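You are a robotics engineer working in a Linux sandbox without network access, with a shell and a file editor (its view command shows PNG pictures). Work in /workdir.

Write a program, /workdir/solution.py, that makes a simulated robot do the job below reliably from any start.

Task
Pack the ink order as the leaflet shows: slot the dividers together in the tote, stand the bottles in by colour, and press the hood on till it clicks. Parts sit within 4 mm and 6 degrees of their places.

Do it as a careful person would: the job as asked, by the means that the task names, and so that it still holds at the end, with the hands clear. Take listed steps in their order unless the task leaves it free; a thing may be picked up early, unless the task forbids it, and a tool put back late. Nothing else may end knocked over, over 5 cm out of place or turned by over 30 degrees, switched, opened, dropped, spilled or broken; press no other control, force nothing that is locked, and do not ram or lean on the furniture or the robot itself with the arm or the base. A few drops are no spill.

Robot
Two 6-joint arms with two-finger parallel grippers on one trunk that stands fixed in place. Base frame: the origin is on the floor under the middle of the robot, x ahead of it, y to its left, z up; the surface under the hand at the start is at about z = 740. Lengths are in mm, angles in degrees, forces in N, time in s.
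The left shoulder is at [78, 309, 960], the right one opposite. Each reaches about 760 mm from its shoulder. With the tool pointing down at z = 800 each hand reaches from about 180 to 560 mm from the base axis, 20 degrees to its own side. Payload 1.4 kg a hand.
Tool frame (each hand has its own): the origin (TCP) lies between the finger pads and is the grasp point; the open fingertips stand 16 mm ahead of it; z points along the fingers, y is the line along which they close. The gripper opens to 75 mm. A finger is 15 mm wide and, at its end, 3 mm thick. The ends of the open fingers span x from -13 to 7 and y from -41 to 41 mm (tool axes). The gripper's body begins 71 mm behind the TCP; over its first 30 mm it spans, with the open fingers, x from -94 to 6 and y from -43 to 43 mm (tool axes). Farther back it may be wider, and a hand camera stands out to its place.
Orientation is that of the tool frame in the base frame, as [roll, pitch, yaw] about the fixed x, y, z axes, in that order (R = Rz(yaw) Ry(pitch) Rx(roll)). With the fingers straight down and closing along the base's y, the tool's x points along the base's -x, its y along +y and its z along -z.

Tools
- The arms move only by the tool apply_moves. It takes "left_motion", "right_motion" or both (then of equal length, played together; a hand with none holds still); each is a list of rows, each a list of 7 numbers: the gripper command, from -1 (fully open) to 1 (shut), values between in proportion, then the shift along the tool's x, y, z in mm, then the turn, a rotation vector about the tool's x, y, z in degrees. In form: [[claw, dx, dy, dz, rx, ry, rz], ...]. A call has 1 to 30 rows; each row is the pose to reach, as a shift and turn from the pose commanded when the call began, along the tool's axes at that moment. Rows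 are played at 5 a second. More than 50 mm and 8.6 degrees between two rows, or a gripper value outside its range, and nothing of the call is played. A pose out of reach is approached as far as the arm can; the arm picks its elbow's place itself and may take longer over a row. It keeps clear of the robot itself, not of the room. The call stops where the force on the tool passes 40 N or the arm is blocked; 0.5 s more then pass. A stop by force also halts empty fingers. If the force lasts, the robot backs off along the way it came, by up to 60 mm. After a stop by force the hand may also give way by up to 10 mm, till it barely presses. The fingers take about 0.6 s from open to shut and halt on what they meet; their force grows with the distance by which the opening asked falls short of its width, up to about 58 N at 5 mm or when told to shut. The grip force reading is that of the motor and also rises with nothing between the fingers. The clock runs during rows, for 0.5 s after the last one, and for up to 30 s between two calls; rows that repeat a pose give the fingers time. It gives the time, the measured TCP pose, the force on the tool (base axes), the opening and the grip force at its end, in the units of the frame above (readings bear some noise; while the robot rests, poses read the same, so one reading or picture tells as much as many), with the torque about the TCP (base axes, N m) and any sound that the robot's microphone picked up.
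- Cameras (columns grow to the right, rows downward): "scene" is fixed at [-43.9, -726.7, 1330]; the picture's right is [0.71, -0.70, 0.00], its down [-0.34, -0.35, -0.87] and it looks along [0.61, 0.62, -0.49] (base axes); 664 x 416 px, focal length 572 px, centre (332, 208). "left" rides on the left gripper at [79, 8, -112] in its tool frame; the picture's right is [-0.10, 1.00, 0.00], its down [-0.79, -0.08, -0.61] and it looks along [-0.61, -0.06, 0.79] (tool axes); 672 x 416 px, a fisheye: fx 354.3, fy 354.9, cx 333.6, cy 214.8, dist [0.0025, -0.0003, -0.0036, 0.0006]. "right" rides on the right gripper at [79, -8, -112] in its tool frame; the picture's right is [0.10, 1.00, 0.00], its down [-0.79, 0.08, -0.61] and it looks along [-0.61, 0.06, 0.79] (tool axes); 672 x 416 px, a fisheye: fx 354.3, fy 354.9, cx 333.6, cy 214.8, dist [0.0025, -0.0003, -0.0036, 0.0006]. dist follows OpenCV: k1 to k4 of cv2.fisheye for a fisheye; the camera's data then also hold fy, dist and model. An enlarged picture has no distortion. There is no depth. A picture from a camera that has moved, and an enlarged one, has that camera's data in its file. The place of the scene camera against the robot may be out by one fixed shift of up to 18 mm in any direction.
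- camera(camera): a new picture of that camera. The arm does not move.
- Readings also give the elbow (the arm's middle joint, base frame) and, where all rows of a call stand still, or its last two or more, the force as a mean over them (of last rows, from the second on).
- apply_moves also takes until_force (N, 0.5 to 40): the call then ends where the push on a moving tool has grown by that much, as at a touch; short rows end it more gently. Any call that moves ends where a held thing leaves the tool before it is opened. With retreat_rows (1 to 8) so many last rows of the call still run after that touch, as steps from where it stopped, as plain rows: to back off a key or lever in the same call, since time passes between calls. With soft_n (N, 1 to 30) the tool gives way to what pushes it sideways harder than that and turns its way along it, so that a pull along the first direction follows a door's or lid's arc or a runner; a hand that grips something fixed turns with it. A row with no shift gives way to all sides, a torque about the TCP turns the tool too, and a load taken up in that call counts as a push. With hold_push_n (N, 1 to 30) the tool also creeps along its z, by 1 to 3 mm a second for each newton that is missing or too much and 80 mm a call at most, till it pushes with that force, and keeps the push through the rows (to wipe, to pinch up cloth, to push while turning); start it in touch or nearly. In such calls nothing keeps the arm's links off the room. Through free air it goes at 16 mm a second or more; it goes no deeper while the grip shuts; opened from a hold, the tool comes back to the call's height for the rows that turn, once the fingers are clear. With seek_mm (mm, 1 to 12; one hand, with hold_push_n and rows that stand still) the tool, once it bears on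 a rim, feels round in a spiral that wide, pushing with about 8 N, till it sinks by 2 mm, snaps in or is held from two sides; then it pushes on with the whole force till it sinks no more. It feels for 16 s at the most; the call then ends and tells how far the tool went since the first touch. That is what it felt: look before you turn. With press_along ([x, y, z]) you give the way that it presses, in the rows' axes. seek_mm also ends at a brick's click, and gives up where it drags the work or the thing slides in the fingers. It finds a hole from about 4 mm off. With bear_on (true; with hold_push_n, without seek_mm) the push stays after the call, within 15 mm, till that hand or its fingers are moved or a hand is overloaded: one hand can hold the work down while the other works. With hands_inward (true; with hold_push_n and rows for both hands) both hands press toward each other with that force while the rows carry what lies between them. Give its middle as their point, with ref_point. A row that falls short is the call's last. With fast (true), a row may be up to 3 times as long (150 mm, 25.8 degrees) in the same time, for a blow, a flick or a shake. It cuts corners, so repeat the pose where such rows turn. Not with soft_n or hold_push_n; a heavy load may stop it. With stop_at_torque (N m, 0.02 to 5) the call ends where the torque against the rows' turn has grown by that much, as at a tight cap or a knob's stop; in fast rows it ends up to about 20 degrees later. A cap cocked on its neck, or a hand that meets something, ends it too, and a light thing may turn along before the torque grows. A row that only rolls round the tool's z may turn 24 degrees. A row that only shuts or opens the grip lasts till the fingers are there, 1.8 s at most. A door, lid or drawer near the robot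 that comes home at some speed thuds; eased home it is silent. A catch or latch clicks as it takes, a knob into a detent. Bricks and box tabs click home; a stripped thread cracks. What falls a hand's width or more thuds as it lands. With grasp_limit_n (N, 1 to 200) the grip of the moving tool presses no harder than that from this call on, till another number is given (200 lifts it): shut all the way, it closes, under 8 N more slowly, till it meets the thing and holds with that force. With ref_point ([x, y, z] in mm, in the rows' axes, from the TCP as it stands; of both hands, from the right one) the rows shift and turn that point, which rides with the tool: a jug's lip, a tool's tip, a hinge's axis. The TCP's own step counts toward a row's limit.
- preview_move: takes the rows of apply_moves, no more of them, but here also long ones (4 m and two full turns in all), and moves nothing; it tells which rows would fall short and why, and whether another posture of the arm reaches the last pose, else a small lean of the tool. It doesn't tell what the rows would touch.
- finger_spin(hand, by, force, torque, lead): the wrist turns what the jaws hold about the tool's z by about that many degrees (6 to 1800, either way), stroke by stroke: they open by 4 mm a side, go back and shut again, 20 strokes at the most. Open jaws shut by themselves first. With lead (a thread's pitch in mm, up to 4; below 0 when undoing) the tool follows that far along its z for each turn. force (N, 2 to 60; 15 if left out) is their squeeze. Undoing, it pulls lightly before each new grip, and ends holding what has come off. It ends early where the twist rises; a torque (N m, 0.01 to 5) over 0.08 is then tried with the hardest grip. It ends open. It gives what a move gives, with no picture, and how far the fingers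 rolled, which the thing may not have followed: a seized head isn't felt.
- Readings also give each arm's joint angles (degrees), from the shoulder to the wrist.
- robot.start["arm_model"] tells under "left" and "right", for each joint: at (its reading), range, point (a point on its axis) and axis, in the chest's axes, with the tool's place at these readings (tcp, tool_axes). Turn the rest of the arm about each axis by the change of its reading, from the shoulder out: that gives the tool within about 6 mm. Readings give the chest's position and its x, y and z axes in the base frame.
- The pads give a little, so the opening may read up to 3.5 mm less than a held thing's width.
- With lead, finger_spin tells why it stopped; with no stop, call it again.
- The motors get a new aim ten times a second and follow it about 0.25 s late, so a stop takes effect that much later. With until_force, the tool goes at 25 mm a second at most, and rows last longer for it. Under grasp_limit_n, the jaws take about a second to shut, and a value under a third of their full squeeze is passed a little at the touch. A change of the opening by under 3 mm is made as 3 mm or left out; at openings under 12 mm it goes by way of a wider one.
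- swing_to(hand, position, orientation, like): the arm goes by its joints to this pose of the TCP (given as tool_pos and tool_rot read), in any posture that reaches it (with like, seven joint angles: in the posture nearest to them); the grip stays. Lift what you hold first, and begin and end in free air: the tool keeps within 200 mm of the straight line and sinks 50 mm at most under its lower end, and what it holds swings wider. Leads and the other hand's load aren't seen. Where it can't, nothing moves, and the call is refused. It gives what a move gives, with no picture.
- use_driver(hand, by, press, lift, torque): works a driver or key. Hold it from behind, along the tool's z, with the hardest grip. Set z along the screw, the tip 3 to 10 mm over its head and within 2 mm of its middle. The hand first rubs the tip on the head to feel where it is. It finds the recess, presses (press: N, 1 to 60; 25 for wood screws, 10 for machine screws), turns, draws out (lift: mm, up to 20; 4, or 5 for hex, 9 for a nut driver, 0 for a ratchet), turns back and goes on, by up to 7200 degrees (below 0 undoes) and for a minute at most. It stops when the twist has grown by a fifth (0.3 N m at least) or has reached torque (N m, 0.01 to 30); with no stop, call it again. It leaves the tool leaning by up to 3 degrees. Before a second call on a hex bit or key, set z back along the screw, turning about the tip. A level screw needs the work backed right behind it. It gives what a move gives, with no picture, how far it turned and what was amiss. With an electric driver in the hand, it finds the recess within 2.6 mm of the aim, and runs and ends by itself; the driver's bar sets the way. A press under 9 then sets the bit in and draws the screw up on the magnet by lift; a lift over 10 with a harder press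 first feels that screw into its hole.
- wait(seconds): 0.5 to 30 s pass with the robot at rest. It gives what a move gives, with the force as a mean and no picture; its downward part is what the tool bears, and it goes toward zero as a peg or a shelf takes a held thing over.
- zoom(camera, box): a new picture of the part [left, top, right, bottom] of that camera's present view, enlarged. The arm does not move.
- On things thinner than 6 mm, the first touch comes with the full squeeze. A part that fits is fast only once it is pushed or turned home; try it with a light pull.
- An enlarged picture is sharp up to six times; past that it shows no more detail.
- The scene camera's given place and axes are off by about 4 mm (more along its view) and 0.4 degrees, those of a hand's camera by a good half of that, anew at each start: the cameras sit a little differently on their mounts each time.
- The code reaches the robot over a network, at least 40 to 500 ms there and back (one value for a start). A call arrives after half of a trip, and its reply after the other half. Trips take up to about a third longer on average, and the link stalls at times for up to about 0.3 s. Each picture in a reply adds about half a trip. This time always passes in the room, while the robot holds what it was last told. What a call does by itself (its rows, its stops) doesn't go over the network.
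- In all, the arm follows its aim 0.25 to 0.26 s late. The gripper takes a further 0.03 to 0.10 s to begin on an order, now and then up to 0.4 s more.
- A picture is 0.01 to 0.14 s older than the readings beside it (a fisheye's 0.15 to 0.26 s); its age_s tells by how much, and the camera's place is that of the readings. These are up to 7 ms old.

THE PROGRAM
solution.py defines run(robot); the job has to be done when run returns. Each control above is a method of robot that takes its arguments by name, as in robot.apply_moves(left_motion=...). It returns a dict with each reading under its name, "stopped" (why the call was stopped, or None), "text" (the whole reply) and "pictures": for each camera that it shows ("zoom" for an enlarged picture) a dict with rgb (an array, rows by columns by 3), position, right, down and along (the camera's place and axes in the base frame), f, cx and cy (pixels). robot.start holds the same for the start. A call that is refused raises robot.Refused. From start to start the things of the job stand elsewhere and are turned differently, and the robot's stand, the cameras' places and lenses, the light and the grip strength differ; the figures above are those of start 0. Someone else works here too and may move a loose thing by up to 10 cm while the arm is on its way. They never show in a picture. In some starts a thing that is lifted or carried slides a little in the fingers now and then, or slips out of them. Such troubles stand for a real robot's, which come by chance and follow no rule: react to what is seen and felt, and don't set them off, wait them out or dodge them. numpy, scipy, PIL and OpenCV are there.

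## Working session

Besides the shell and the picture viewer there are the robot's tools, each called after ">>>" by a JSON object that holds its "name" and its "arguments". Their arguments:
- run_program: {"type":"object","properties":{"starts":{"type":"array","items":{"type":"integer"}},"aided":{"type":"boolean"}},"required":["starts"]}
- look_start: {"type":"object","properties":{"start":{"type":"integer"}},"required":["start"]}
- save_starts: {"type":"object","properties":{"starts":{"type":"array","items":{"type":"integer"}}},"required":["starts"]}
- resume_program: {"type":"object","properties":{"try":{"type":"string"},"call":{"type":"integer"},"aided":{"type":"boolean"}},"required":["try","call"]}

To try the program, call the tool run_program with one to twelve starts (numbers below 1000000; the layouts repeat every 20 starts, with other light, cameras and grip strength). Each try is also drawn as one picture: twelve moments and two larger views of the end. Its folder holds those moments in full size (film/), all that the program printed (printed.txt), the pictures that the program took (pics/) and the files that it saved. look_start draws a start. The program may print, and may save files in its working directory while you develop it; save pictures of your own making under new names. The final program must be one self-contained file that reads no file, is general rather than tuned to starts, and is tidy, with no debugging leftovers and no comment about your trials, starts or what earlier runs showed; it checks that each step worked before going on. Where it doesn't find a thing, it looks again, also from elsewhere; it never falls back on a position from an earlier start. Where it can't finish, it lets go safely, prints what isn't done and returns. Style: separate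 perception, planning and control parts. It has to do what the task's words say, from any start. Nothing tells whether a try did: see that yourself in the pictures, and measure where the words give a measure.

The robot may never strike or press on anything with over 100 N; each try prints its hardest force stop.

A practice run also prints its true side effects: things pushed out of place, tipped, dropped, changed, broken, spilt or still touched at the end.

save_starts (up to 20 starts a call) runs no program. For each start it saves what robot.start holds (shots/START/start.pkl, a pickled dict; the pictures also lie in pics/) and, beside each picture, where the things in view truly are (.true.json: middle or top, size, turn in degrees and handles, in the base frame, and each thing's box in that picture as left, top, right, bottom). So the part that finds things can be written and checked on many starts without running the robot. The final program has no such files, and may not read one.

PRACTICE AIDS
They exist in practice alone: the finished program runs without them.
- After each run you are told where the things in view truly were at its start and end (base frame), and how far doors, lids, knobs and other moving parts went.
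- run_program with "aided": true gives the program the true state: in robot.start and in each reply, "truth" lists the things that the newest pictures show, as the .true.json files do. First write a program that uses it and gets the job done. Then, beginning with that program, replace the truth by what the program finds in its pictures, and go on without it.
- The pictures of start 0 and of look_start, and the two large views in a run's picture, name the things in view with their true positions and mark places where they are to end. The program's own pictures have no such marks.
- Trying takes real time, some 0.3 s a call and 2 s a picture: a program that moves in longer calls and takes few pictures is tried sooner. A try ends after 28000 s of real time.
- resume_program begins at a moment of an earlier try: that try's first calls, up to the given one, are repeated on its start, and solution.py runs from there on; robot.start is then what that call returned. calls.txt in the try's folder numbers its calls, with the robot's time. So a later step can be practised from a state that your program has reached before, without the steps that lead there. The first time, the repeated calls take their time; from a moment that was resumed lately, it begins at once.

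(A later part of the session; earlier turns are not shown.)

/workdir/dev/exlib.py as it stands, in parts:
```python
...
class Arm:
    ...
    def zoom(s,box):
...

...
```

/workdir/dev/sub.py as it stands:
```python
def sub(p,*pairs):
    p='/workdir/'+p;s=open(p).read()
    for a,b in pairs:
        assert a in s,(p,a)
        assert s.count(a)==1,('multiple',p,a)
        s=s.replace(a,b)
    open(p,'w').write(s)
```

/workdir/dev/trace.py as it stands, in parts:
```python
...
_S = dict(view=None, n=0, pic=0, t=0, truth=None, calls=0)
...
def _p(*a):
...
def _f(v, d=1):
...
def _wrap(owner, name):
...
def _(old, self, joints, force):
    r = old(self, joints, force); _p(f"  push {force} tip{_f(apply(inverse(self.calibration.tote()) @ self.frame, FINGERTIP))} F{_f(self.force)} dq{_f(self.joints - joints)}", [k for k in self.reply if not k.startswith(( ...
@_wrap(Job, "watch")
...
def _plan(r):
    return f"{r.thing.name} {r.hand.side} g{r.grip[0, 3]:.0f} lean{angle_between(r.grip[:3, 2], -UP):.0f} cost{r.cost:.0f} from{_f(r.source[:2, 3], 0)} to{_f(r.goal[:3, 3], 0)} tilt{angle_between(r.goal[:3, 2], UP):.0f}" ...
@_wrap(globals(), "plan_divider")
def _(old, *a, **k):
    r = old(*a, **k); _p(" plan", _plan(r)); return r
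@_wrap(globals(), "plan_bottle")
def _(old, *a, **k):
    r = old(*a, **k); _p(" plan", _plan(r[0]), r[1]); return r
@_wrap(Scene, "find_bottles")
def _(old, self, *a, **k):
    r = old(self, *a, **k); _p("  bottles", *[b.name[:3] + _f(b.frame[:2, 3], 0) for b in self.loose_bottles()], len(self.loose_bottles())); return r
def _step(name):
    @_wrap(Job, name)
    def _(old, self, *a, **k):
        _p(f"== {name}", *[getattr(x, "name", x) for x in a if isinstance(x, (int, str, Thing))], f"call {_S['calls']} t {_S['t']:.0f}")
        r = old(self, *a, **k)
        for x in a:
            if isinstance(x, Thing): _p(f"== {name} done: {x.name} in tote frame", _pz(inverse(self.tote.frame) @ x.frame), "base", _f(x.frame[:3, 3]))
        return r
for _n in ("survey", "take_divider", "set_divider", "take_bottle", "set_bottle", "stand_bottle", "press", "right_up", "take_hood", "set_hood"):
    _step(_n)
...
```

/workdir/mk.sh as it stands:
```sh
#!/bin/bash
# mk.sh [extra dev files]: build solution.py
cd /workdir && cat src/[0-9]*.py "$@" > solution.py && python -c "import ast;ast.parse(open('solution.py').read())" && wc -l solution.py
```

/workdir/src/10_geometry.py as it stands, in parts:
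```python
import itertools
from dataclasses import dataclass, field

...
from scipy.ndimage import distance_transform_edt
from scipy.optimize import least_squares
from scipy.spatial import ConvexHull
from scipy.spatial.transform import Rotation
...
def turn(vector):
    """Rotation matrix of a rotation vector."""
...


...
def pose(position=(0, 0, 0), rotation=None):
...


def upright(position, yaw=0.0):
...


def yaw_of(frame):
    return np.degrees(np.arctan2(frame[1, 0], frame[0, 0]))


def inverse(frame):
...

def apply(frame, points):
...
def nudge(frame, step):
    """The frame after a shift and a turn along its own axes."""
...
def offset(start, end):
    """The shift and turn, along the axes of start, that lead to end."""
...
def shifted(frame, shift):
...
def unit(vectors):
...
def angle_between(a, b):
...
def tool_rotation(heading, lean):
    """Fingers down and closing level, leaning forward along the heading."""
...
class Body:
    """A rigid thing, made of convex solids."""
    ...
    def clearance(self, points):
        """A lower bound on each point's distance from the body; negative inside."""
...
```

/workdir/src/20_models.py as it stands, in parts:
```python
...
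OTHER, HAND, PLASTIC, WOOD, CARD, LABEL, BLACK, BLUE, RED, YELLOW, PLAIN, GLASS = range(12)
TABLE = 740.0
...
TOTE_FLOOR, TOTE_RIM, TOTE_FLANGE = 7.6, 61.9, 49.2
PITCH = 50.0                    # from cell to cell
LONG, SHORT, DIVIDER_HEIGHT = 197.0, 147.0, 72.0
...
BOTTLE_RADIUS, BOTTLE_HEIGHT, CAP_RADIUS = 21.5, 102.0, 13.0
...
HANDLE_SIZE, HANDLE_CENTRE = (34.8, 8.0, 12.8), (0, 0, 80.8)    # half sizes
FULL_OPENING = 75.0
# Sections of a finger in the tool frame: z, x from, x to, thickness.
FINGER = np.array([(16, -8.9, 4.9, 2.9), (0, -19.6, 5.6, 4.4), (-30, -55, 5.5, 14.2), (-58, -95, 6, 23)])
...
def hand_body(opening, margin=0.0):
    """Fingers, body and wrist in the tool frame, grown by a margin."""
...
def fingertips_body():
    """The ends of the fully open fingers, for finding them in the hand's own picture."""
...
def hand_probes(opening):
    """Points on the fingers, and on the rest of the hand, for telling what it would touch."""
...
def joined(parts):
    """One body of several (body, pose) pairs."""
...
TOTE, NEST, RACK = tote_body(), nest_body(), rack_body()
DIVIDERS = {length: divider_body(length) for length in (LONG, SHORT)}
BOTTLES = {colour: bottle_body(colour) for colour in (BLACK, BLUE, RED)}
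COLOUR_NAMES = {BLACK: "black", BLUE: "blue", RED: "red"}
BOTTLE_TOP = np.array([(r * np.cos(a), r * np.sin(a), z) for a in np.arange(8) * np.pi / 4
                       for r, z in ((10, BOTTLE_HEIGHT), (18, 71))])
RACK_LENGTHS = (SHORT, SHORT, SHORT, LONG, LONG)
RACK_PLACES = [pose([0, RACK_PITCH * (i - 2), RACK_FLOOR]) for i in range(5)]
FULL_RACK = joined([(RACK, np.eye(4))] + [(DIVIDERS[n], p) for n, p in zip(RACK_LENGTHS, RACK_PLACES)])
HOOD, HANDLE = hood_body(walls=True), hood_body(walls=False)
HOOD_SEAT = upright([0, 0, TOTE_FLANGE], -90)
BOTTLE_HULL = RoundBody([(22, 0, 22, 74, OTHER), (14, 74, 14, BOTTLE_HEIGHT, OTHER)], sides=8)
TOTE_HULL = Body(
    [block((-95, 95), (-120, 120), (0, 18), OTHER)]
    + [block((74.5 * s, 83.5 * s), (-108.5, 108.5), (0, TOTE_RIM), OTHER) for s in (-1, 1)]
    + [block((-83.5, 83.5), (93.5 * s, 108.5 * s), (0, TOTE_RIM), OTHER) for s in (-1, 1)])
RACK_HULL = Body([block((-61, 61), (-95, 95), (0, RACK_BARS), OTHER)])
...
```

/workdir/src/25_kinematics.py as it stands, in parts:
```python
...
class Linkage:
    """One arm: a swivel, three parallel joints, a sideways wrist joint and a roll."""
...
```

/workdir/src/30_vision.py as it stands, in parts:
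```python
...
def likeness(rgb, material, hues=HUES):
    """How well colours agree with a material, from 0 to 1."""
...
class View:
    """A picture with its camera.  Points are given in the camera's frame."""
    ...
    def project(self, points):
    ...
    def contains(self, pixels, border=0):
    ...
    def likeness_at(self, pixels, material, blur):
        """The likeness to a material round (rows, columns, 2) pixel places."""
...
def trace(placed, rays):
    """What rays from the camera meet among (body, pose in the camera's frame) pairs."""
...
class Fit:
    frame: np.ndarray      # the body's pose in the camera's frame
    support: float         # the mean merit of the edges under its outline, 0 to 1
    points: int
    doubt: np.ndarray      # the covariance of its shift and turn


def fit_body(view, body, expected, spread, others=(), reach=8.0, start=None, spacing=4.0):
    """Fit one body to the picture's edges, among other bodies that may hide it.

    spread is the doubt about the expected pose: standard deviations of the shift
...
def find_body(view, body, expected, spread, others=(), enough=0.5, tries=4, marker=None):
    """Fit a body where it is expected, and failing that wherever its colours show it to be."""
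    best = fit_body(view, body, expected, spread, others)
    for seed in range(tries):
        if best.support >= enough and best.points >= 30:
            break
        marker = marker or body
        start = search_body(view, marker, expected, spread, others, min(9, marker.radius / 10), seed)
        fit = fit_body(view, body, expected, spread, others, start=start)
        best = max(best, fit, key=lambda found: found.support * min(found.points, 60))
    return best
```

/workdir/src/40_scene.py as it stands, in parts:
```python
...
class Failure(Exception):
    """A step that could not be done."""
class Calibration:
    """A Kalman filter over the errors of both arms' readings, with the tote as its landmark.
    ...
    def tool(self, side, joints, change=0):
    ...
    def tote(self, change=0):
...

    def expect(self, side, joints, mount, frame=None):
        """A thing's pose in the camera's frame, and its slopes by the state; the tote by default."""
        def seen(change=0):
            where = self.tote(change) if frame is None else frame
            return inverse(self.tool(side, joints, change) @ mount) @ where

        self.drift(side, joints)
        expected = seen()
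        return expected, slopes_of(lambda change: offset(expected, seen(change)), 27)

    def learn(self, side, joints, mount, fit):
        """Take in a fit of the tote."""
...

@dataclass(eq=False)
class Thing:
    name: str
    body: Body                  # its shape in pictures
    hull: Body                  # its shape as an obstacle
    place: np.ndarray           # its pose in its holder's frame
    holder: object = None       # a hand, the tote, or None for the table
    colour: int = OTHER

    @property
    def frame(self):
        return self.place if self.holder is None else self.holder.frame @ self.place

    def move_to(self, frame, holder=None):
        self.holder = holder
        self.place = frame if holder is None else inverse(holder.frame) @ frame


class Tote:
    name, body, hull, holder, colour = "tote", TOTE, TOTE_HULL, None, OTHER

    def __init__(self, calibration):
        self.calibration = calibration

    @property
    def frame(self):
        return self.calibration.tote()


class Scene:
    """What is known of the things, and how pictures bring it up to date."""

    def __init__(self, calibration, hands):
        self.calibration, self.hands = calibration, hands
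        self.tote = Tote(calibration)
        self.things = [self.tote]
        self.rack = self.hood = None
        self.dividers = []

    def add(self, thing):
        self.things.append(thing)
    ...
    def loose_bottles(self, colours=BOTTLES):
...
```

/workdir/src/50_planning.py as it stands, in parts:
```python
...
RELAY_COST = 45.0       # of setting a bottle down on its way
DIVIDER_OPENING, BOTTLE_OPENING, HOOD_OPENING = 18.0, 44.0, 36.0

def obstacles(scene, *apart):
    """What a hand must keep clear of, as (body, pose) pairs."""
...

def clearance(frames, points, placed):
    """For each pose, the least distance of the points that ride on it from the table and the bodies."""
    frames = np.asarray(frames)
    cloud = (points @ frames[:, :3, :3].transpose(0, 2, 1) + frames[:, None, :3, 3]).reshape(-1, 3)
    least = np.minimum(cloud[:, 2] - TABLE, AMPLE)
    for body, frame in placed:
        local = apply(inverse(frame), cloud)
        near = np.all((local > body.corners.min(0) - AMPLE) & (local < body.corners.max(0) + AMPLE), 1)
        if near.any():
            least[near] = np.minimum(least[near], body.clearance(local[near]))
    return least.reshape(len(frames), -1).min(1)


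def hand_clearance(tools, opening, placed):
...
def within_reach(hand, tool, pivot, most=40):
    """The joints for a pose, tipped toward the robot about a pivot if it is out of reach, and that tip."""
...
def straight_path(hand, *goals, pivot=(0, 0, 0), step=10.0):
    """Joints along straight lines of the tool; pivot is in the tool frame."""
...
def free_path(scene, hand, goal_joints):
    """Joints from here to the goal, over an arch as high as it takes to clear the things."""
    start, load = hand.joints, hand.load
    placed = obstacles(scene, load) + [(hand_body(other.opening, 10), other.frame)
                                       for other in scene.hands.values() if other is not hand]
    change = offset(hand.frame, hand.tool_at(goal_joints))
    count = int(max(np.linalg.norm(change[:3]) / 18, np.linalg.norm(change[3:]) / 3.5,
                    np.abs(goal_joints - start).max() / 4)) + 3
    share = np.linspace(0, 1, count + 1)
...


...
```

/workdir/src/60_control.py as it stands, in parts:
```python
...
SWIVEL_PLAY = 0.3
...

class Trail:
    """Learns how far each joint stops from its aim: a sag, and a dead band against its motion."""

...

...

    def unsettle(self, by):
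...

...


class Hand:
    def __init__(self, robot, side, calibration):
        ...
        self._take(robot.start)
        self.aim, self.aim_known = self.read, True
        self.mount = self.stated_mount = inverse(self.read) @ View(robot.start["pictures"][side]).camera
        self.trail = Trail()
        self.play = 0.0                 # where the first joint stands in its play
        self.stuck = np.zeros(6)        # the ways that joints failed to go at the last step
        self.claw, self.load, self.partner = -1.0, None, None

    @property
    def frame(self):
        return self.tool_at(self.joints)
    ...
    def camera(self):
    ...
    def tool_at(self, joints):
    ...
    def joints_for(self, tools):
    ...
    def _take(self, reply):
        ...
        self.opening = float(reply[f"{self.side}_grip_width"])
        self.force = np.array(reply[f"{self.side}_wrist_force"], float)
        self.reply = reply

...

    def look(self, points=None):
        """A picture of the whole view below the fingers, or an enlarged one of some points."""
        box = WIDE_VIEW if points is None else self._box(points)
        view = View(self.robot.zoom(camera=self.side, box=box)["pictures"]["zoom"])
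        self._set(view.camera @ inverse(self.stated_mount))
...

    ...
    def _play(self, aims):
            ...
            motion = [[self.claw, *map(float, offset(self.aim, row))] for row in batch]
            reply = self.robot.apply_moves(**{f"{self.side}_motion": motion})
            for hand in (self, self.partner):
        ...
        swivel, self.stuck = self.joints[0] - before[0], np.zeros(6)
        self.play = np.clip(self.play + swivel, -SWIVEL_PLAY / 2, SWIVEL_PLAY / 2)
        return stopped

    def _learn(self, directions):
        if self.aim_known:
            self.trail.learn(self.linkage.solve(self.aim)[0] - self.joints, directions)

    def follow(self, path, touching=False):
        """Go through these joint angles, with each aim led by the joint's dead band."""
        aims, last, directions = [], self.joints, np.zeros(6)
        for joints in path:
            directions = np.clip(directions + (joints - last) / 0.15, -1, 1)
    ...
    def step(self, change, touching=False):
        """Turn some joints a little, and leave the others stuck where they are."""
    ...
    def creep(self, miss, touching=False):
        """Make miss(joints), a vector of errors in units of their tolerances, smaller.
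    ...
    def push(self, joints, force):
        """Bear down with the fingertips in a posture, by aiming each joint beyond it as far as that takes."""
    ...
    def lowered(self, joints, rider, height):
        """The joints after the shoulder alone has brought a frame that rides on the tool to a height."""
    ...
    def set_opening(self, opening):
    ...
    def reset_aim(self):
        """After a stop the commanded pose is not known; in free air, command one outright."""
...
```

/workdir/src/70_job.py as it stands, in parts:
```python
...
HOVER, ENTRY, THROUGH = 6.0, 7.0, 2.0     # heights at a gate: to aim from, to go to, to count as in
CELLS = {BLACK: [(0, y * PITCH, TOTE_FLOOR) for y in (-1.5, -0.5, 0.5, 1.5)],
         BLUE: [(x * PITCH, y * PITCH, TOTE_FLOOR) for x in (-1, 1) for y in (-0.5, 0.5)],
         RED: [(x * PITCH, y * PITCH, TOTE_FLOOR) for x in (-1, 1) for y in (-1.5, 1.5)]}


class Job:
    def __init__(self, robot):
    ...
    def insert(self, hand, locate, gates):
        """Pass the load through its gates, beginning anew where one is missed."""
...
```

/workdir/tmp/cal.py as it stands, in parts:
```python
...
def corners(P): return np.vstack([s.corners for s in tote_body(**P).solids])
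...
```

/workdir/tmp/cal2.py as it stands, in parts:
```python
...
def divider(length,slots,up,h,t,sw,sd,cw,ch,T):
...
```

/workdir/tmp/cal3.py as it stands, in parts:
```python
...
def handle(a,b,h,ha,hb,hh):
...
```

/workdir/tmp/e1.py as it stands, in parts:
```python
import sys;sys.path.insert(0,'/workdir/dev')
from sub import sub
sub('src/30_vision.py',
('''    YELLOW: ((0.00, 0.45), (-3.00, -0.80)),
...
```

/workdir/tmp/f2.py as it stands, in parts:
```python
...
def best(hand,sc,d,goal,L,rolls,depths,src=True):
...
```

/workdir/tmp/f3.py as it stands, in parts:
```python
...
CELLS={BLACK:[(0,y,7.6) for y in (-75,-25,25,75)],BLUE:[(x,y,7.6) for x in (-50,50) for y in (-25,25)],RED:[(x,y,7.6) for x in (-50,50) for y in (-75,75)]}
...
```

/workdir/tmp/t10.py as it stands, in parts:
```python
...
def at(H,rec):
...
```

```bash
cd /workdir && cp -r src tmp/src_021 && cat > tmp/e2.py <<'E'
import sys;sys.path.insert(0,'/workdir/dev')
from sub import sub
sub('src/10_geometry.py',
('from dataclasses import dataclass, field','from dataclasses import dataclass, replace\nfrom functools import partial'),
('from scipy.optimize import least_squares\n',''),
('''def yaw_of(frame):''','''def lying(position, heading):
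    """A frame with its x axis up and its z axis level, along a heading."""
    return pose(position, turn([0, 0, heading + 180]) @ turn([0, -90, 0]))


def yaw_of(frame):'''))
sub('src/20_models.py',
('FULL_OPENING = 75.0\n','''CAP_CENTRE = (0, 0, BOTTLE_HEIGHT - 9)
FULL_OPENING = 75.0
'''),
('''RACK_LENGTHS =''','''CELLS = {BLACK: [(0, y * PITCH, TOTE_FLOOR) for y in (-1.5, -0.5, 0.5, 1.5)],
         BLUE: [(x * PITCH, y * PITCH, TOTE_FLOOR) for x in (-1, 1) for y in (-0.5, 0.5)],
         RED: [(x * PITCH, y * PITCH, TOTE_FLOOR) for x in (-1, 1) for y in (-1.5, 1.5)]}
DIVIDER_SEATS = ([(upright([x, 0, TOTE_FLOOR], -90), LONG) for x in (PITCH / 2, -PITCH / 2)]
                 + [(upright([0, y, TOTE_FLOOR]), SHORT) for y in (-PITCH, 0, PITCH)])
RACK_LENGTHS ='''),
('FULL_RACK = joined([(RACK, np.eye(4))] + [(DIVIDERS[n], p) for n, p in zip(RACK_LENGTHS, RACK_PLACES)])\n',''))
sub('src/30_vision.py',
('''    best = fit_body(view, body, expected, spread, others)
    for seed in range(tries):''','''    near = best = fit_body(view, body, expected, spread, others)
    for seed in range(tries):'''),
('''        best = max(best, fit, key=lambda found: found.support * min(found.points, 60))
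    return best''','''        best = max(best, fit, key=lambda found: found.worth)
    return best if best.worth > 1.2 * near.worth else near'''),
('''    doubt: np.ndarray      # the covariance of its shift and turn
''','''    doubt: np.ndarray      # the covariance of its shift and turn

    @property
    def worth(self):
        return self.support * min(self.points, 60)
'''))
E
python tmp/e2.py
python - <<'E'
s=open('/workdir/src/40_scene.py').read()
head=s[:s.index('@dataclass(eq=False)')]
head=head.replace('''    def expect(self, side, joints, mount, frame=None):
        """A thing's pose in the camera's frame, and its slopes by the state; the tote by default."""
        def seen(change=0):
            where = self.tote(change) if frame is None else frame
            return inverse(self.tool(side, joints, change) @ mount) @ where
''','''    def expect(self, side, joints, mount, place=np.eye(4), on_tote=True):
        """The pose in the camera's frame of a place on the tote or in the room, and its slopes by the state."""
        def seen(change=0):
            where = self.tote(change) @ place if on_tote else place
            return inverse(self.tool(side, joints, change) @ mount) @ where
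''')
body='''@dataclass(eq=False)
class Thing:
    name: str
    body: Body                  # its shape in pictures
    hull: Body                  # its shape as an obstacle
    place: np.ndarray           # its pose in its holder's frame
    holder: object = None       # a hand, the tote, the rack, or None for the table
    width: float = 0.0          # where it is gripped
    colour: int = OTHER

    @property
    def frame(self):
        return self.place if self.holder is None else self.holder.frame @ self.place

    @property
    def middle(self):
        return apply(self.frame, self.body.middle)

    def move_to(self, frame, holder=None):
        self.holder = holder
        self.place = frame if holder is None else inverse(holder.frame) @ frame


def new_bottle(colour, place, holder=None):
    return Thing(f"{COLOUR_NAMES[colour]} bottle", BOTTLES[colour], BOTTLE_HULL, place, holder, 2 * CAP_RADIUS, colour)


def is_lying(frame):
    return frame[2, 2] < 0.7


class Tote:
    name, body, hull, holder, colour = "tote", TOTE, TOTE_HULL, None, OTHER

    def __init__(self, calibration):
        self.calibration = calibration

    @property
    def frame(self):
        return self.calibration.tote()


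class Scene:
    """What is known of the things, and how pictures bring it up to date."""

    def __init__(self, calibration, hands):
        self.calibration, self.hands = calibration, hands
        self.tote = Tote(calibration)
        self.things = [self.tote]
        self.rack = Thing("rack", RACK, RACK_HULL, np.eye(4))
        self.hood = Thing("hood", HOOD, HOOD, np.eye(4), width=2 * HANDLE_SIZE[1])
        self.dividers = [Thing("long divider" if length == LONG else "short divider", DIVIDERS[length],
                               DIVIDERS[length], place, self.rack, 3.0)
                         for length, place in zip(RACK_LENGTHS, RACK_PLACES)]

    def add(self, *things):
        self.things += [thing for thing in things if thing not in self.things]

    def forget(self, *things):
        self.things = [thing for thing in self.things if thing not in things]

    def bottles(self, colours=BOTTLES):
        return [thing for thing in self.things if thing.colour in colours]

    def bottle_in(self, cell):
        return next((bottle for bottle in self.bottles() if bottle.holder is self.tote
                     and np.linalg.norm(bottle.place[:2, 3] - cell[:2]) < PITCH / 2), None)

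    def is_packed(self, bottle):
        """Whether a bottle stands well inside the limits in a cell of its colour."""
        return bottle.holder is self.tote and bottle.place[2, 2] > np.cos(np.radians(4)) and any(
            np.linalg.norm(bottle.place[:3, 3] - cell) < 3.7 for cell in CELLS[bottle.colour])

    def hiding(self, hand, *apart):
        """The bodies that may hide something from a hand's camera, in the camera's frame."""
        to_camera = inverse(hand.camera)
        placed = [(hand_body(other.opening, 3 if other is hand else 4), to_camera @ other.frame)
                  for other in self.hands.values()]
        return placed + [(thing.body, to_camera @ thing.frame) for thing in self.things if thing not in apart]

    @staticmethod
    def with_parts(thing, parts):
        return joined([(thing.body, np.eye(4))] + [(p.body, p.place) for p in parts]) if parts else thing.body

    def spread(self, hand, frame, own, on_tote):
        """The doubt about a thing's pose in a hand's picture: its own, and that about the hand."""
        place = inverse(self.tote.frame) @ frame if on_tote else frame
        slopes = self.calibration.expect(hand.side, hand.joints, hand.mount, place, on_tote)[1]
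        return np.diag(np.square(own)) + slopes @ self.calibration.doubt @ slopes.T

    @staticmethod
    def fix_on_fingers(hand, view):
        """Correct the camera's place on a hand by where its picture shows the open fingers."""
        stated, body = inverse(hand.stated_mount), fingertips_body()
        fits = [fit_body(view, body, stated, [2, 2, 1.2, 0.1, 0.1, 0.1], reach=4.0, spacing=2.0,
                         start=nudge(stated, [x, y, 0, 0, 0, 0]))
                for x, y in itertools.product((-2.5, 0, 2.5), (-3, 0, 3))]
        hand.mount = inverse(max(fits, key=lambda fit: fit.support).frame)

    def fix_on_tote(self, hand, view, least=0.36):
        """Correct a hand's readings by where its picture shows the tote.  Tells whether it does."""
        expected = inverse(hand.camera) @ self.tote.frame
        spread = self.spread(hand, self.tote.frame, [2, 2, 2, 0.6, 0.6, 0.6], True)
        parts = self.dividers if all(divider.holder is self.tote for divider in self.dividers) else []
        others, body = self.hiding(hand, self.tote, *parts), self.with_parts(self.tote, parts)
        fit = find_body(view, Body(body.solids + NEST.solids), expected, spread, others, max(least, 0.45))
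        fit = fit_body(view, body, expected, spread, others + [(NEST, fit.frame)], 3.0, fit.frame)
        if fit.support < least or fit.points < 50:
            return False
        self.calibration.learn(hand.side, hand.joints, hand.mount, fit)
        return True

    def measure(self, hand, view, thing, own, least=0.4, guesses=None, tries=4, body=None):
        """Update a thing's pose from a hand's picture; own is the doubt about each guess at it."""
        parts = [divider for divider in self.dividers if divider.holder is thing]
        body = body or self.with_parts(thing, parts)
        others, marker = self.hiding(hand, thing, *parts), HANDLE if thing is self.hood else None
        fit = max((find_body(view, body, inverse(hand.camera) @ guess,
                             self.spread(hand, guess, own, thing.holder is self.tote), others,
                             tries=tries, marker=marker) for guess in guesses or [thing.frame]),
                  key=lambda found: found.worth)
        if fit.support < least or fit.points < 20:
            return False
        thing.move_to(hand.camera @ fit.frame, thing.holder)
        return True

    def find_rack(self, hand, view):
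        """The rack with the dividers that are in it, to the left of the tote."""
        beside = self.tote.frame @ pose([-10, 250, 0])
        for shift, own in (((0, 0), (35, 20)), ((-60, 40), (40, 40)), ((40, 60), (40, 40))):
            if self.measure(hand, view, self.rack, [*own, 1, 0.3, 0.3, 8], 0.48, [shifted(beside, [*shift, 0])]):
                self.add(self.rack, *(divider for divider in self.dividers if divider.holder is self.rack))
                return True
        return False

    def find_hood(self, hand, view):
        """The hood on the table, by its yellow handle."""
        count, _, stats, middles = cv2.connectedComponentsWithStats(
            (likeness(view.rgb, YELLOW) > 0.5).astype(np.uint8))
        for blob in sorted(range(1, count), key=lambda index: -stats[index, cv2.CC_STAT_AREA])[:3]:
            spot = on_level(hand.camera, view.rays(middles[blob]), TABLE + HANDLE_CENTRE[2])
            if stats[blob, cv2.CC_STAT_AREA] < 150 or not 200 < spot[0] < 850:
                continue
            guesses = [upright([*spot[:2], TABLE], yaw) for yaw in range(-90, 90, 30)]
            if self.measure(hand, view, self.hood, [6, 6, 1, 0.3, 0.3, 10], 0.42, guesses, tries=2):
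                self.add(self.hood)
                return True
        return False

    def find_bottles(self, hand, view, toppled=False):
        """Bring the bottles on the table up to date: add the new ones and forget those that are gone."""
        unseen = [bottle for bottle in self.bottles() if bottle.holder is None]
        taken = [(thing.hull, thing.frame) for thing in self.things if thing not in unseen]
        for colour, guess in bottle_guesses(view, hand.camera, toppled):
            middle = apply(guess, BOTTLE_HULL.middle)
            core = apply(guess, [(0, 0, z) for z in (20, 45, 70)])
            if (any(body.clearance(apply(inverse(frame), core)).min() < 14 for body, frame in taken)
                    or self.in_view(hand, view, apply(guess, BOTTLE_TOP), *unseen)[1].mean() < 0.5):
                continue
            known = [old for old in unseen if np.linalg.norm(middle - old.middle) < 35]
            bottle = next((old for old in known if old.colour == colour), None) or new_bottle(colour, guess)
            own = [1, 8, 6, 8, 0.3, 0.1] if is_lying(guess) else [6, 6, 1, 0.3, 0.3, 0.1]
            if self.measure(hand, view, bottle, own, 0.42, [guess], tries=0):
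                taken.append((bottle.hull, bottle.frame))
                unseen = [old for old in unseen if old not in known]
                self.forget(*known)
                self.add(bottle)
        self.forget(*[bottle for bottle in unseen if self.colour_share(hand, view, bottle) < 0.35])

    def find_packed(self, hand, view):
        """Bring the bottles in the tote's cells up to date."""
        for cell in itertools.chain(*CELLS.values()):
            known = self.bottle_in(cell)
            missing = [colour for colour in BOTTLES if len(self.bottles([colour])) < len(CELLS[colour])]
            for bottle in [known] if known else [new_bottle(colour, pose(cell), self.tote) for colour in missing]:
                share = self.colour_share(hand, view, bottle)
                if share > 0.6 and self.measure(hand, view, bottle, [1.5, 1.5, 0.3, 0.3, 0.3, 0.1], 0.4, tries=0):
                    self.add(bottle)
                    break
                if share < 0.35:
                    self.forget(bottle)

    def in_view(self, hand, view, points, *apart):
        """The points' pixels, and which of the points the picture shows."""
        seen = apply(inverse(hand.camera), points)
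        pixels = view.project(seen)
        free = trace(self.hiding(hand, *apart), unit(seen))[0] > np.linalg.norm(seen, axis=1)
        return pixels, free & view.contains(pixels, 5) & (seen[:, 2] > 0)

    def colour_share(self, hand, view, bottle):
        """How much of a bottle's top has its colour in a picture; not a number if that is hidden."""
        pixels, shown = self.in_view(hand, view, apply(bottle.frame, BOTTLE_TOP), bottle)
        return view.likeness_at(pixels[None, shown], bottle.colour, 1.5).mean() if shown.mean() > 0.45 else np.nan


def bottle_guesses(view, camera, toppled):
    """The poses on the table where the colours are those of a bottle, as (colour, pose), best first."""
    grid = np.stack(np.meshgrid(np.arange(200, 800, 4), np.arange(-680, 400, 4), TABLE), -1)[:, :, 0]
    facing = np.arctan2(camera[1, 3] - grid[..., 1], camera[0, 3] - grid[..., 0])

    def ring(radius, height, angles):
        return [np.stack([radius * np.cos(a), radius * np.sin(a), height + 0 * a], -1)
                for a in facing + np.radians(angles)[:, None, None]]

    patterns = [(np.eye(4), [*BOTTLE_TOP, *ring(BOTTLE_RADIUS, 55, [-45, 0, 45])],
                 ring(BOTTLE_RADIUS, 44, [-45, 0, 45]) + ring(CAP_RADIUS + 4, BOTTLE_HEIGHT, [130, 180, 230]))]
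    for heading in range(0, 360, 15) if toppled else ():
        frame = lying([0, 0, BOTTLE_RADIUS], heading)
        coloured = [(5, s * y, z) for y, z in ((12, 8), (14, 62), (8, 78), (7, 96)) for s in (-1, 1)]
        plain = [(20, 0, 37), (0, 0, 122), *[(0, s * y, z) for y, z in ((34, 60), (23, 98)) for s in (-1, 1)]]
        patterns.append((frame, apply(frame, coloured), apply(frame, plain)))
    scores = {colour: [] for colour in BOTTLES}
    for _, *parts in patterns:
        parts = [[view.project(apply(inverse(camera), grid + point)) for point in part] for part in parts]
        for colour in BOTTLES:
            inside, beside = (np.mean([view.likeness_at(pixels, colour, 1.0) for pixels in part], 0) for part in parts)
            scores[colour].append(cv2.GaussianBlur(inside - 0.45 * beside, (0, 0), 0.7) * (inside > 0.6))
    found = []
    for colour, maps in scores.items():
        for kind in (slice(0, 1), slice(1, None))[:1 + toppled]:
            score, which = np.max(maps[kind], 0), np.argmax(maps[kind], 0)
            peaks = (score > 0) & (score == cv2.dilate(score, np.ones((7, 7))))
            found += [(merit, colour, shifted(patterns[kind][index][0], spot))
                      for merit, index, spot in zip(score[peaks], which[peaks], grid[peaks])]
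    return [(colour, frame) for _, colour, frame in sorted(found, key=lambda item: -item[0])[:60 * (1 + toppled)]]


def on_level(camera, rays, height):
    """Where rays from a camera meet a level plane."""
    rays = rays @ camera[:3, :3].T
    return camera[:3, 3] + rays * (height - camera[2, 3]) / np.minimum(rays[..., 2:], -1e-3)
'''
open('/workdir/src/40_scene.py','w').write(head+body)
E
```

```text
(no output)
```

```bash
cd /workdir && python - <<'E'
s=open('/workdir/src/50_planning.py').read()
head=s[:s.index('@dataclass\nclass End:')]
head=head.replace('DIVIDER_OPENING, BOTTLE_OPENING, HOOD_OPENING = 18.0, 44.0, 36.0','DIVIDER_OPENING, BOTTLE_OPENING, NARROW_OPENING, HOOD_OPENING = 18.0, 44.0, 38.0, 36.0')
head=head.replace('''def clearance(frames, points, placed):''','''def partner_body(hand):
    return hand_body(hand.partner.opening, 10), hand.partner.frame


def clearance(frames, points, placed):''')
head=head.replace('''    placed = obstacles(scene, load) + [(hand_body(other.opening, 10), other.frame)
                                       for other in scene.hands.values() if other is not hand]
''','''    placed = obstacles(scene, load) + [partner_body(hand)]
''')
body='''@dataclass
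class End:
    """Where a thing is taken from or put: the poses that will do, each with its cost."""
    thing: object
    options: list
    top: float              # the hand must also reach the thing with its origin at this height
    others: tuple = ()      # obstacles besides the things


@dataclass
class Transfer:
    """One hand's way of taking a thing from where it is to a goal."""
    cost: float = np.inf
    hand: object = None
    thing: object = None
    source: np.ndarray = None   # the thing's pose, among those that look the same
    grip: np.ndarray = None     # the tool's pose in the thing's frame
    goal: np.ndarray = None
    opening: float = 0.0

    def poised(self, distance):
        """The tool's pose some way short of its grip on the thing."""
        tool = self.thing.frame @ self.grip
        return shifted(tool, distance * unit(UP - tool[:3, 1] * tool[2, 1]))

    def keep_turn(self, anchor):
        """Of the thing's newly measured pose, keep only where one of its points is."""
        shift = apply(self.thing.frame, anchor) - apply(self.source, anchor)
        self.thing.move_to(shifted(self.source, shift), self.thing.holder)


def alike(frame, yaws, cost=0.0):
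    return [(nudge(frame, [0, 0, 0, 0, 0, yaw]), cost) for yaw in yaws]


def rate_end(scene, hand, end, grips, opening):
    """For each grip the cost of the best option, by the room to move and to things, and that option."""
    frames, costs = (np.array(column) for column in zip(*end.options))
    tools = frames[:, None] @ np.array([grip for grip, _ in grips])
    raised = tools.copy()
    raised[..., 2, 3] += end.top - frames[:, None, 2, 3]
    joints, room = hand.joints_for(tools)
    room = np.minimum(room, hand.joints_for(raised)[1])
    gaps = np.zeros_like(room)
    if (room >= 1).any():
        gaps[room >= 1] = hand_clearance(tools[room >= 1], opening, [*obstacles(scene, end.thing), *end.others])
    costs = (costs[:, None] + np.where(gaps < 5, np.inf, 0.35 * np.maximum(24 - gaps, 0) ** 2)
             + 0.15 * np.maximum(22 - room, 0) ** 2
             + 0.04 * np.abs(joints[..., 5]) + 0.1 * np.abs(joints[..., 4] - 90))
    return costs.min(0), frames[costs.argmin(0)]


def plan_transfers(scene, hand_costs, sources, goals, grips, opening):
    """For each source and each goal the cheapest transfer; the grips come with their costs."""
    table = [[Transfer() for _ in goals] for _ in sources]
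    for side, hand_cost in hand_costs.items():
        hand = scene.hands[side]
        rated = [[rate_end(scene, hand, end, grips, opening) for end in ends] for ends in (sources, goals)]
        for (i, (taking, taken)), (j, (putting, put)) in itertools.product(*map(enumerate, rated)):
            costs = hand_cost + taking + putting + [cost for _, cost in grips]
            k = costs.argmin()
            if costs[k] < table[i][j].cost:
                table[i][j] = Transfer(costs[k], hand, sources[i].thing, taken[k], grips[k][0], put[k], opening)
    return table


def cheapest(*rows):
    return min(itertools.chain(*rows), key=lambda transfer: transfer.cost, default=Transfer())


def plan_route(scene, sources, stops, goals, grips, opening):
    """A bottle's transfer to a goal, or first to a stop on the table if that is better."""
    transfers = partial(plan_transfers, scene, {"right": 0, "left": 8}, grips=grips, opening=opening)
    direct = cheapest(*transfers(sources, goals))
    if direct.cost < RELAY_COST + 40:
        return direct
    onward = [cheapest(row).cost + RELAY_COST for row in transfers(stops, goals)]
    return cheapest([direct], *([replace(first, cost=first.cost + rest) for first, rest in zip(row, onward)]
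                                for row in transfers(sources, stops)))


def free_spots(scene, radius, *apart):
    """Places on the table with nothing within a radius."""
    spots = np.array([(x, y, TABLE) for x in range(360, 561, 50) for y in range(-476, 477, 56)], float)
    gaps = [body.clearance(apply(inverse(frame), spots + 10 * UP)) for body, frame in obstacles(scene, *apart)]
    return spots[np.min(gaps, 0) > radius]


def plan_set_down(scene, hand):
    """A pose on the table for what a hand holds."""
    load = hand.load
    spots = free_spots(scene, np.linalg.norm(load.hull.corners[:, :2], axis=1).max() + 25, load)
    frames = [lying(spot + BOTTLE_RADIUS * UP, heading) @ upright([0, 0, -50], side) for spot in spots
              for heading in range(0, 360, 30) for side in (0, 180)] if load.colour in BOTTLES else []
    options = [(frame, 500) for frame in frames] + [
        option for spot in spots for option in alike(pose(spot), range(0, 360, 15))]
    if options:
        costs, goals = rate_end(scene, hand, End(load, options, TABLE + 50), [(inverse(load.place), 0)], hand.opening)
        if np.isfinite(costs[0]):
            return goals[0]
    raise Failure(f"there is no place to set the {load.name} down")


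def plan_divider(scene, dividers, seat, length):
    """A divider is gripped on its top edge between the slots, by fingers that lean along it.

    Far away it may be let go once it is in its guides, and go in leaning toward the robot.
    """
    spots = {LONG: {-85: 12, -70: 9, -25: 0, -12: 3, 0: 8, 12: 3, 25: 0}, SHORT: {-60: 11, -50: 9, -3: 0}}[length]
    grips = [(pose([x, 0, DIVIDER_HEIGHT - 10], tool_rotation(0, lean)), cost + 0.5 * abs(lean - 20))
             for x, cost in spots.items() for lean in np.arange(5, 71, 2.5)]
    endings = [(0, 0, 0), (18, 0, 20), (34, 0, 30)]
    if length == LONG:
        endings += [(42, 0, 36)] + [(45, s * roll, 36 + 5 * roll) for roll in (4, 8, 10, 12) for s in (-1, 1)]
    options = [(frame @ pose([0, 0, height], turn([roll, 0, 0])), cost) for height, roll, cost in endings
               for frame, _ in alike(scene.tote.frame @ seat, (0, 180))]
    goal = End(None, options, TABLE + (TOTE_RIM if length == LONG else DIVIDER_TOP) + 5)
    sources = [End(divider, alike(divider.frame, (0, 180)), divider.frame[2, 3] + 20) for divider in dividers]
    return cheapest(*plan_transfers(scene, {"left": 0, "right": 25}, sources, [goal], grips, DIVIDER_OPENING))


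def standing_end(bottle, position, yaws=range(-90, 91, 10)):
    in_tote = position[2] > TABLE + TOTE_FLOOR / 2 and (bottle is None or bottle.holder is not None)
    return End(bottle, alike(pose(position), yaws), TABLE + (DIVIDER_TOP + 10 if in_tote else 20))


def lying_end(bottle, middle, headings):
    options = [(lying(middle, heading) @ upright(-BOTTLE_HULL.middle, side + roll), 0.01 * roll ** 2)
               for heading in headings for side in (0, 180) for roll in range(-36, 37, 12)]
    return End(bottle, options, middle[2] + 40)


CAP_GRIPS = [(pose(CAP_CENTRE, tool_rotation(0, lean)), 0.025 * (lean - 20) ** 2) for lean in np.arange(10, 61, 2.5)]
SIDE_GRIPS = [(pose(CAP_CENTRE, tool_rotation(0, lean)) @ pose([0, 0, -7]), 0.1 * abs(lean - 60))
              for lean in (*range(-65, -34, 5), *range(35, 126, 5))]


def plan_bottle(scene, bottles, cells):
    """The next move of a standing bottle, toward the cell that is hardest to reach."""
    sources = [standing_end(bottle, bottle.frame[:3, 3]) for bottle in bottles]
    goals = [standing_end(None, apply(scene.tote.frame, cell)) for cell in cells]
    for goal in goals:
        goal.thing = next((bottle for bottle in bottles if bottle.holder is scene.tote), None)
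    table = plan_transfers(scene, {"right": 0, "left": 8}, sources, goals, CAP_GRIPS, BOTTLE_OPENING)
    hardest = np.argmax([cheapest(column).cost for column in zip(*table)])
    stops = [standing_end(None, spot) for spot in free_spots(scene, BOTTLE_RADIUS + 28)]
    return plan_route(scene, sources, stops, [goals[hardest]], CAP_GRIPS, BOTTLE_OPENING)


def plan_raising(scene, bottle):
    """A lying bottle is gripped across its cap and stood up, or first laid down where that can be done."""
    heading = np.degrees(np.arctan2(bottle.frame[1, 2], bottle.frame[0, 2]))
    goals = [replace(standing_end(None, spot, range(-180, 180, 15)), thing=bottle)
             for spot in free_spots(scene, BOTTLE_RADIUS + 28, bottle)]
    stops = [lying_end(bottle, spot + BOTTLE_RADIUS * UP, [way])
             for spot in free_spots(scene, BOTTLE_HEIGHT / 2 + 25, bottle)[:14] for way in range(-90, 91, 45)]
    return plan_route(scene, [lying_end(bottle, bottle.middle, [heading])], stops, goals, SIDE_GRIPS, NARROW_OPENING)


def plan_clearing(scene, bottle):
    """Take the nearest standing bottle that can be moved away from one that cannot be got at."""
    def distance(position):
        return np.linalg.norm(position[:2] - apply(bottle.frame, CAP_CENTRE)[:2])

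    near = sorted((other for other in scene.bottles() if other.holder is None and other is not bottle
                   and not is_lying(other.frame) and distance(other.middle) < 170), key=lambda b: distance(b.middle))
    goals = [standing_end(None, spot) for spot in free_spots(scene, BOTTLE_RADIUS + 28) if distance(spot) > 190]
    table = plan_transfers(scene, {"right": 0, "left": 8}, [standing_end(other, other.frame[:3, 3]) for other in near],
                           goals, CAP_GRIPS, BOTTLE_OPENING)
    return next((plan for plan in map(cheapest, table) if plan.hand), Transfer())


def plan_hood(scene):
    """The hood is gripped across its handle, by fingers that lean along it."""
    grips = [(pose([x, 0, HOOD_SIZE[2] + 18], tool_rotation(0, lean)), 0.4 * abs(x) + 0.5 * abs(lean - 15))
             for x in (0, -10, -18) for lean in np.arange(5, 76, 2.5)]
    source = End(scene.hood, alike(scene.hood.frame, (0, 180)), scene.hood.frame[2, 3] + 30)
    goal = End(scene.hood, alike(scene.tote.frame @ HOOD_SEAT, (0, 180)), TABLE + TOTE_FLOOR + BOTTLE_HEIGHT + 14)
    return cheapest(*plan_transfers(scene, {"left": 0, "right": 8}, [source], [goal], grips, HOOD_OPENING))


def plan_press(scene, hands, point, others=()):
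    """One of the hands, and its pose with the shut fingertips on a point."""
    grips = [(pose(rotation=tool_rotation(0, lean)) @ pose(-FINGERTIP), abs(lean - 10.0))
             for lean in np.arange(5, 51, 2.5)]
    end = End(None, alike(pose(point + 10 * UP), np.arange(-60, 61, 5)), point[2] + 25, others)
    best = cheapest(*plan_transfers(scene, {hand.side: 0 for hand in hands}, [end], [end], grips, 0))
    if best.hand is None:
        raise Failure("no hand can press there")
    return best.hand, shifted(best.goal @ best.grip, -10 * UP)


@dataclass
class Gate:
    """A level that a point of a thing has to pass on its way in; poses are in the tote's frame."""
    key: list               # that point, in the thing's frame
    goal: np.ndarray        # the thing's pose as it passes
    tolerances: list = ()   # of its shift and turn about the point; the third is for the hovering height
    way: list = ()          # or else the poses by which it feels its way through
    aim: float = -7.0       # the height to go for
    passed: float = -2.0    # the height that counts as through


def divider_gates(seat, length, roll):
    """A divider goes in with its front raised and a little ahead, is drawn back to the wall, and is levelled."""
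    end = length / 2

    def tipped(along, ahead, level, tip):
        lifted = seat @ pose([ahead + along, 0, level - TOTE_FLOOR], turn([roll, 0, 0]) @ turn([0, -tip, 0]))
        return lifted @ pose([-along, 0, 0])

    if length == LONG:
        first = Gate([-end, 0, 0], tipped(-end, 3, TOTE_RIM, 4), [2, 1.5, 3, 2, 1.3, 0.9])
        stations = [(-4, 3, 3.2), (-3, -7, 0.5) if abs(roll) > 5 else (-3, -12, 1)]
    else:
        first = Gate([0, 0, 0], tipped(0, 4.5, DIVIDER_TOP, 5.5), [2.5, 1.5, 3, 1.5, 2, 1.5])
        stations = [(4, 4, 5), (-4, 2, 4.5), (-3, -14, 2)]
    way = [tipped(end, ahead, TOTE_RIM + level, tip) for ahead, level, tip in stations]
    return [first, Gate([end, 0, 0], tipped(end, 0, TOTE_RIM, 0), way=way)]


def bottle_gates(seat):
    """The mouth of a bottle's cell, and its floor."""
    return (Gate([0, 0, 0], shifted(seat, DIVIDER_HEIGHT * UP), [1.1, 1.1, 3, 2, 2, 30]),
            Gate([0, 0, 0], seat, [1.4, 1.4, 4, 1.2, 1.2, 30], aim=-1.5, passed=2.0))


def hood_gates(seat, corner):
    """The hood goes on with one corner lowered and a little outside, is drawn against the tote, and is levelled."""
    outward = np.array([*corner, 0])
    key = outward * [TOTE_OUTSIDE[1], TOTE_OUTSIDE[0], 0]

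    def tipped(outside, level, share):
        shift = outside * outward + (level + TOTE_RIM - TOTE_FLANGE) * UP
        return seat @ pose(key + shift, turn(share * np.cross(UP, outward * [4.7, 6.7, 0]))) @ pose(-key)

    stations = [(4.5, -7, 1), (-4.5, -7.5, 1), (-4, -9, 0.35), (-2, -13, 0)]
    return [Gate(key, tipped(4.5, 0, 1), [2.5, 2.5, 3, 1.5, 1.5, 1.2]),
            Gate(-key, tipped(0, 0, 0), way=[tipped(*station) for station in stations])]
'''
open('/workdir/src/50_planning.py','w').write(head+body)
E
cat > tmp/e3.py <<'E'
import sys;sys.path.insert(0,'/workdir/dev')
from sub import sub
sub('src/60_control.py',
('''        self.claw, self.load, self.partner = -1.0, None, None
''','''        self.claw, self.load, self.partner = -1.0, None, None
        self.heard = ""
'''),
('''        self.force = np.array(reply[f"{self.side}_wrist_force"], float)
''','''        self.force = np.array(reply[f"{self.side}_wrist_force"], float)
'''),
('''    def look(self, points=None):''','''    def _call(self, control, **arguments):
        try:
            reply = control(**arguments)
        except self.robot.Refused as refusal:
            raise Failure(f"the robot refused a call: {refusal}") from refusal
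        self.heard += "".join(line for line in reply["text"].splitlines() if line.startswith("heard"))
        return reply

    def look(self, points=None):'''),
('View(self.robot.zoom(camera=self.side, box=box)["pictures"]["zoom"])','View(self._call(self.robot.zoom, camera=self.side, box=box)["pictures"]["zoom"])'),
('reply = self.robot.apply_moves(**{f"{self.side}_motion": motion})','reply = self._call(self.robot.apply_moves, **{f"{self.side}_motion": motion})'),
('''        self.play = np.clip(self.play + swivel, -SWIVEL_PLAY / 2, SWIVEL_PLAY / 2)
        return stopped
''','''        self.play = np.clip(self.play + swivel, -SWIVEL_PLAY / 2, SWIVEL_PLAY / 2)
        for hand in (self, self.partner):
            hand.check_load()
        return stopped

    def check_load(self):
        if self.load is not None and self.opening < self.load.width / 3:
            lost, self.load = self.load, None
            lost.move_to(lost.frame)
            raise Slipped(lost)
'''),
('''            self.aim, self.aim_known = self.read, True
            angles = Rotation.from_matrix(self.read[:3, :3]).as_euler("xyz", degrees=True)
            try:
                self._take(self.robot.swing_to(
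                    hand=self.side, position=self.read[:3, 3].tolist(), orientation=angles.tolist(),
                    like=list(map(float, self.reply[f"{self.side}_joint angles"]))))
            except self.robot.Refused:
                self.aim_known = False
''','''            aim, angles = self.read, Rotation.from_matrix(self.read[:3, :3]).as_euler("xyz", degrees=True)
            try:
                self._take(self._call(
                    self.robot.swing_to, hand=self.side, position=aim[:3, 3].tolist(), orientation=angles.tolist(),
                    like=list(map(float, self.reply[f"{self.side}_joint angles"]))))
            except Failure:
                return
            self.aim, self.aim_known = aim, not self.reply["stopped"]
'''),
('''class Trail:''','''class Slipped(Failure):
    def __init__(self, thing):
        super().__init__(f"the {thing.name} slipped out of the fingers")
        self.thing = thing


class Trail:'''))
E
python tmp/e3.py
cat > src/70_job.py <<'E'


# =============================================================================
# Control: the job, step by step.
# =============================================================================

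# Places for the left hand, as position, heading and lean; the right one takes their mirror images.
# These are relative to the tote's foot:
TOTE_VIEWS = [([-65, 115, 240], -20, 20), ([-120, 60, 250], -15, 25), ([-70, 190, 250], -45, 30)]
RACK_VIEWS = [([-55, 260, 240], 0, 20), ([-110, 330, 250], -10, 20), ([-100, 200, 250], 20, 25)]
WATCH = {LONG: ([-160, 130, 200], -35, 45), SHORT: ([-70, 225, 235], -60, 50)}
HOOD_WATCH = [([-160, 130, 250], -35, 45), ([-70, 225, 250], -60, 50)]
# and these are in the base frame:
PARKED = ([370, 340, 990], 0, 10)
ASIDE = ([330, 480, 1000], 20, 10)
HOOD_VIEWS = [([480, 450, 980], 15, 20), ([380, 430, 1000], 10, 12), ([440, 300, 1000], 0, 18),
              ([400, 520, 1000], 30, 15)]
BOTTLE_VIEWS = [([410, 340, 1000], 0, 14), ([520, 340, 985], 0, 22), ([440, 450, 1000], -25, 20),
                ([440, 200, 1000], 15, 20), ([310, 320, 1000], 0, 5), ([400, 450, 1000], 30, 15),
                ([340, 120, 1000], -25, 10)]
HOVER = 6.0             # the height over a gate from which a thing is aimed
CLEAR = TABLE + 125     # the height over which nothing stands
ATTEMPTS = 6


class Job:
    def __init__(self, robot):
        calibration = Calibration({side: Linkage(robot.start, side) for side in ("left", "right")})
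        self.hands = self.left, self.right = [Hand(robot, side, calibration) for side in ("left", "right")]
        self.left.partner, self.right.partner = self.right, self.left
        self.scene = Scene(calibration, {"left": self.left, "right": self.right})
        self.tote = self.scene.tote
        self.retrying = False       # whether the present step has failed before

    # ---- moving about ----

    def travel(self, hand, tool, pivot=(0, 0, 0)):
        hand.reset_aim()
        joints, _ = within_reach(hand, tool, apply(tool, pivot))
        if joints is None:
            raise Failure(f"the {hand.side} hand cannot reach there")
        if np.abs(joints - hand.joints).max() > 2 and hand.follow(free_path(self.scene, hand, joints)):
            raise Failure(f"the {hand.side} hand met something on its way")

    def stand(self, hand, place, origin=(0, 0, 0)):
        (x, y, z), heading, lean = place
        side = 1 if hand is self.left else -1
        self.travel(hand, pose(np.add(origin, [x, side * y, z]), tool_rotation(side * heading, lean)))

    def stand_by_tote(self, hand, place):
        self.stand(hand, place, self.tote.frame[:3, 3])

    def rise(self, hand, height, pivot=(0, 0, 0)):
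        if hand.follow(straight_path(hand, shifted(hand.frame, height * UP), pivot=pivot)):
            raise Failure(f"the {hand.side} hand was held back")

    def get_clear(self, hand):
        """Lift a hand, with what it holds, over everything."""
        points = apply(hand.frame, np.vstack(hand_probes(hand.opening)))
        if hand.load:
            points = np.vstack([points, apply(hand.load.frame, hand.load.hull.corners)])
        if points[:, 2].min() < CLEAR:
            self.rise(hand, CLEAR + 10 - points[:, 2].min())

    def steer(self, hand, locate, goal, tolerances, rounds):
        """Creep until the tool is at goal(), which locate() brings up to date.  Tells whether it is."""
        for attempt in range(rounds + 1):
            locate()

            def miss(joints):
                return offset(goal(), hand.tool_at(joints)) / tolerances

            if np.abs(miss(hand.joints)).max() <= 1:
                return True
            if attempt == rounds or not hand.creep(miss):
                return False

    # ---- gripping ----

    def poise(self, plan, distance):
        plan.thing.move_to(plan.source, plan.thing.holder)
        plan.hand.claw = 1 - 2 * plan.opening / FULL_OPENING
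        self.travel(plan.hand, plan.poised(distance))

    def grasp(self, plan):
        hand, thing = plan.hand, plan.thing
        hand.set_opening(0)
        if not max(thing.width - 3.5, 1) < hand.opening < thing.width + 1.5:
            hand.set_opening(plan.opening)
            raise Failure(f"the fingers did not close on the {thing.name}")
        thing.move_to(thing.frame, hand)
        hand.load = thing
        hand.trail.unsettle(0.25)

    def release(self, hand, opening, holder):
        hand.load.move_to(hand.load.frame, holder)
        hand.load = None
        hand.set_opening(opening)
        hand.trail.unsettle(0.25)

    def set_down(self, hand, goal):
        """Set the load down on the table."""
        load = hand.load
        tool = goal @ inverse(load.place)
        self.travel(hand, shifted(tool, 30 * UP), load.place[:3, 3])
        self.see_held(hand)
        tool = goal @ inverse(load.place)
        hand.follow(straight_path(hand, shifted(tool, 20 * UP), shifted(tool, -5 * UP), step=3.0), touching=True)
        self.release(hand, load.width + 14, None)
        load.move_to(shifted(load.frame, (goal[2, 3] - load.frame[2, 3]) * UP))
        self.get_clear(hand)

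    def let_go(self):
        """Lift both hands clear, and set down what they hold."""
        for hand in self.hands:
            self.get_clear(hand)
        for hand in self.hands:
            if hand.load:
                self.stand(hand.partner, PARKED)
                self.set_down(hand, plan_set_down(self.scene, hand))

    # ---- putting things in their places ----

    def height_over(self, thing, gate):
        return apply(thing.frame, gate.key)[2] - apply(self.tote.frame @ gate.goal, gate.key)[2]

    def enter(self, hand, locate, gate):
        """Lower the load through a gate.  Tells whether it went in.

        Only the shoulder moves on the way in, so the place where the load will cross the
        gate's level is known beforehand; the other joints set that place while it hovers.
        """
        load, patience, pushes = hand.load, 0, 0
        for _ in range(24):
            rider, target = load.place @ pose(gate.key), self.tote.frame @ gate.goal @ pose(gate.key)
            level, height = target[2, 3], self.height_over(load, gate)

            def miss(joints):
                errors = offset(target, hand.tool_at(hand.lowered(joints, rider, level)) @ rider)
                errors[2] = (hand.tool_at(joints) @ rider)[2, 3] - level - HOVER
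                return errors / gate.tolerances

            def lower(to):
                hand.step(hand.lowered(hand.joints, rider, level + to) - hand.joints, touching=height < 2 or to < 0)

            aligned = np.abs(np.delete(miss(hand.joints), 2)).max() <= 1 + 0.1 * patience
            if height < gate.passed:
                return True
            if height < 2 and (pushes >= 2 or not pushes and not aligned):
                lower(HOVER + 2)
                patience, pushes = 0, 0
            elif (height < 2 or aligned and height < 3 * HOVER or patience >= 6
                  or not hand.creep(miss, touching=gate.passed > 0)):
                lower(gate.aim)
                pushes += 1
            else:
                patience, pushes = patience + 1, 0
            locate()
        return False

    def feel_through(self, hand, locate, gate):
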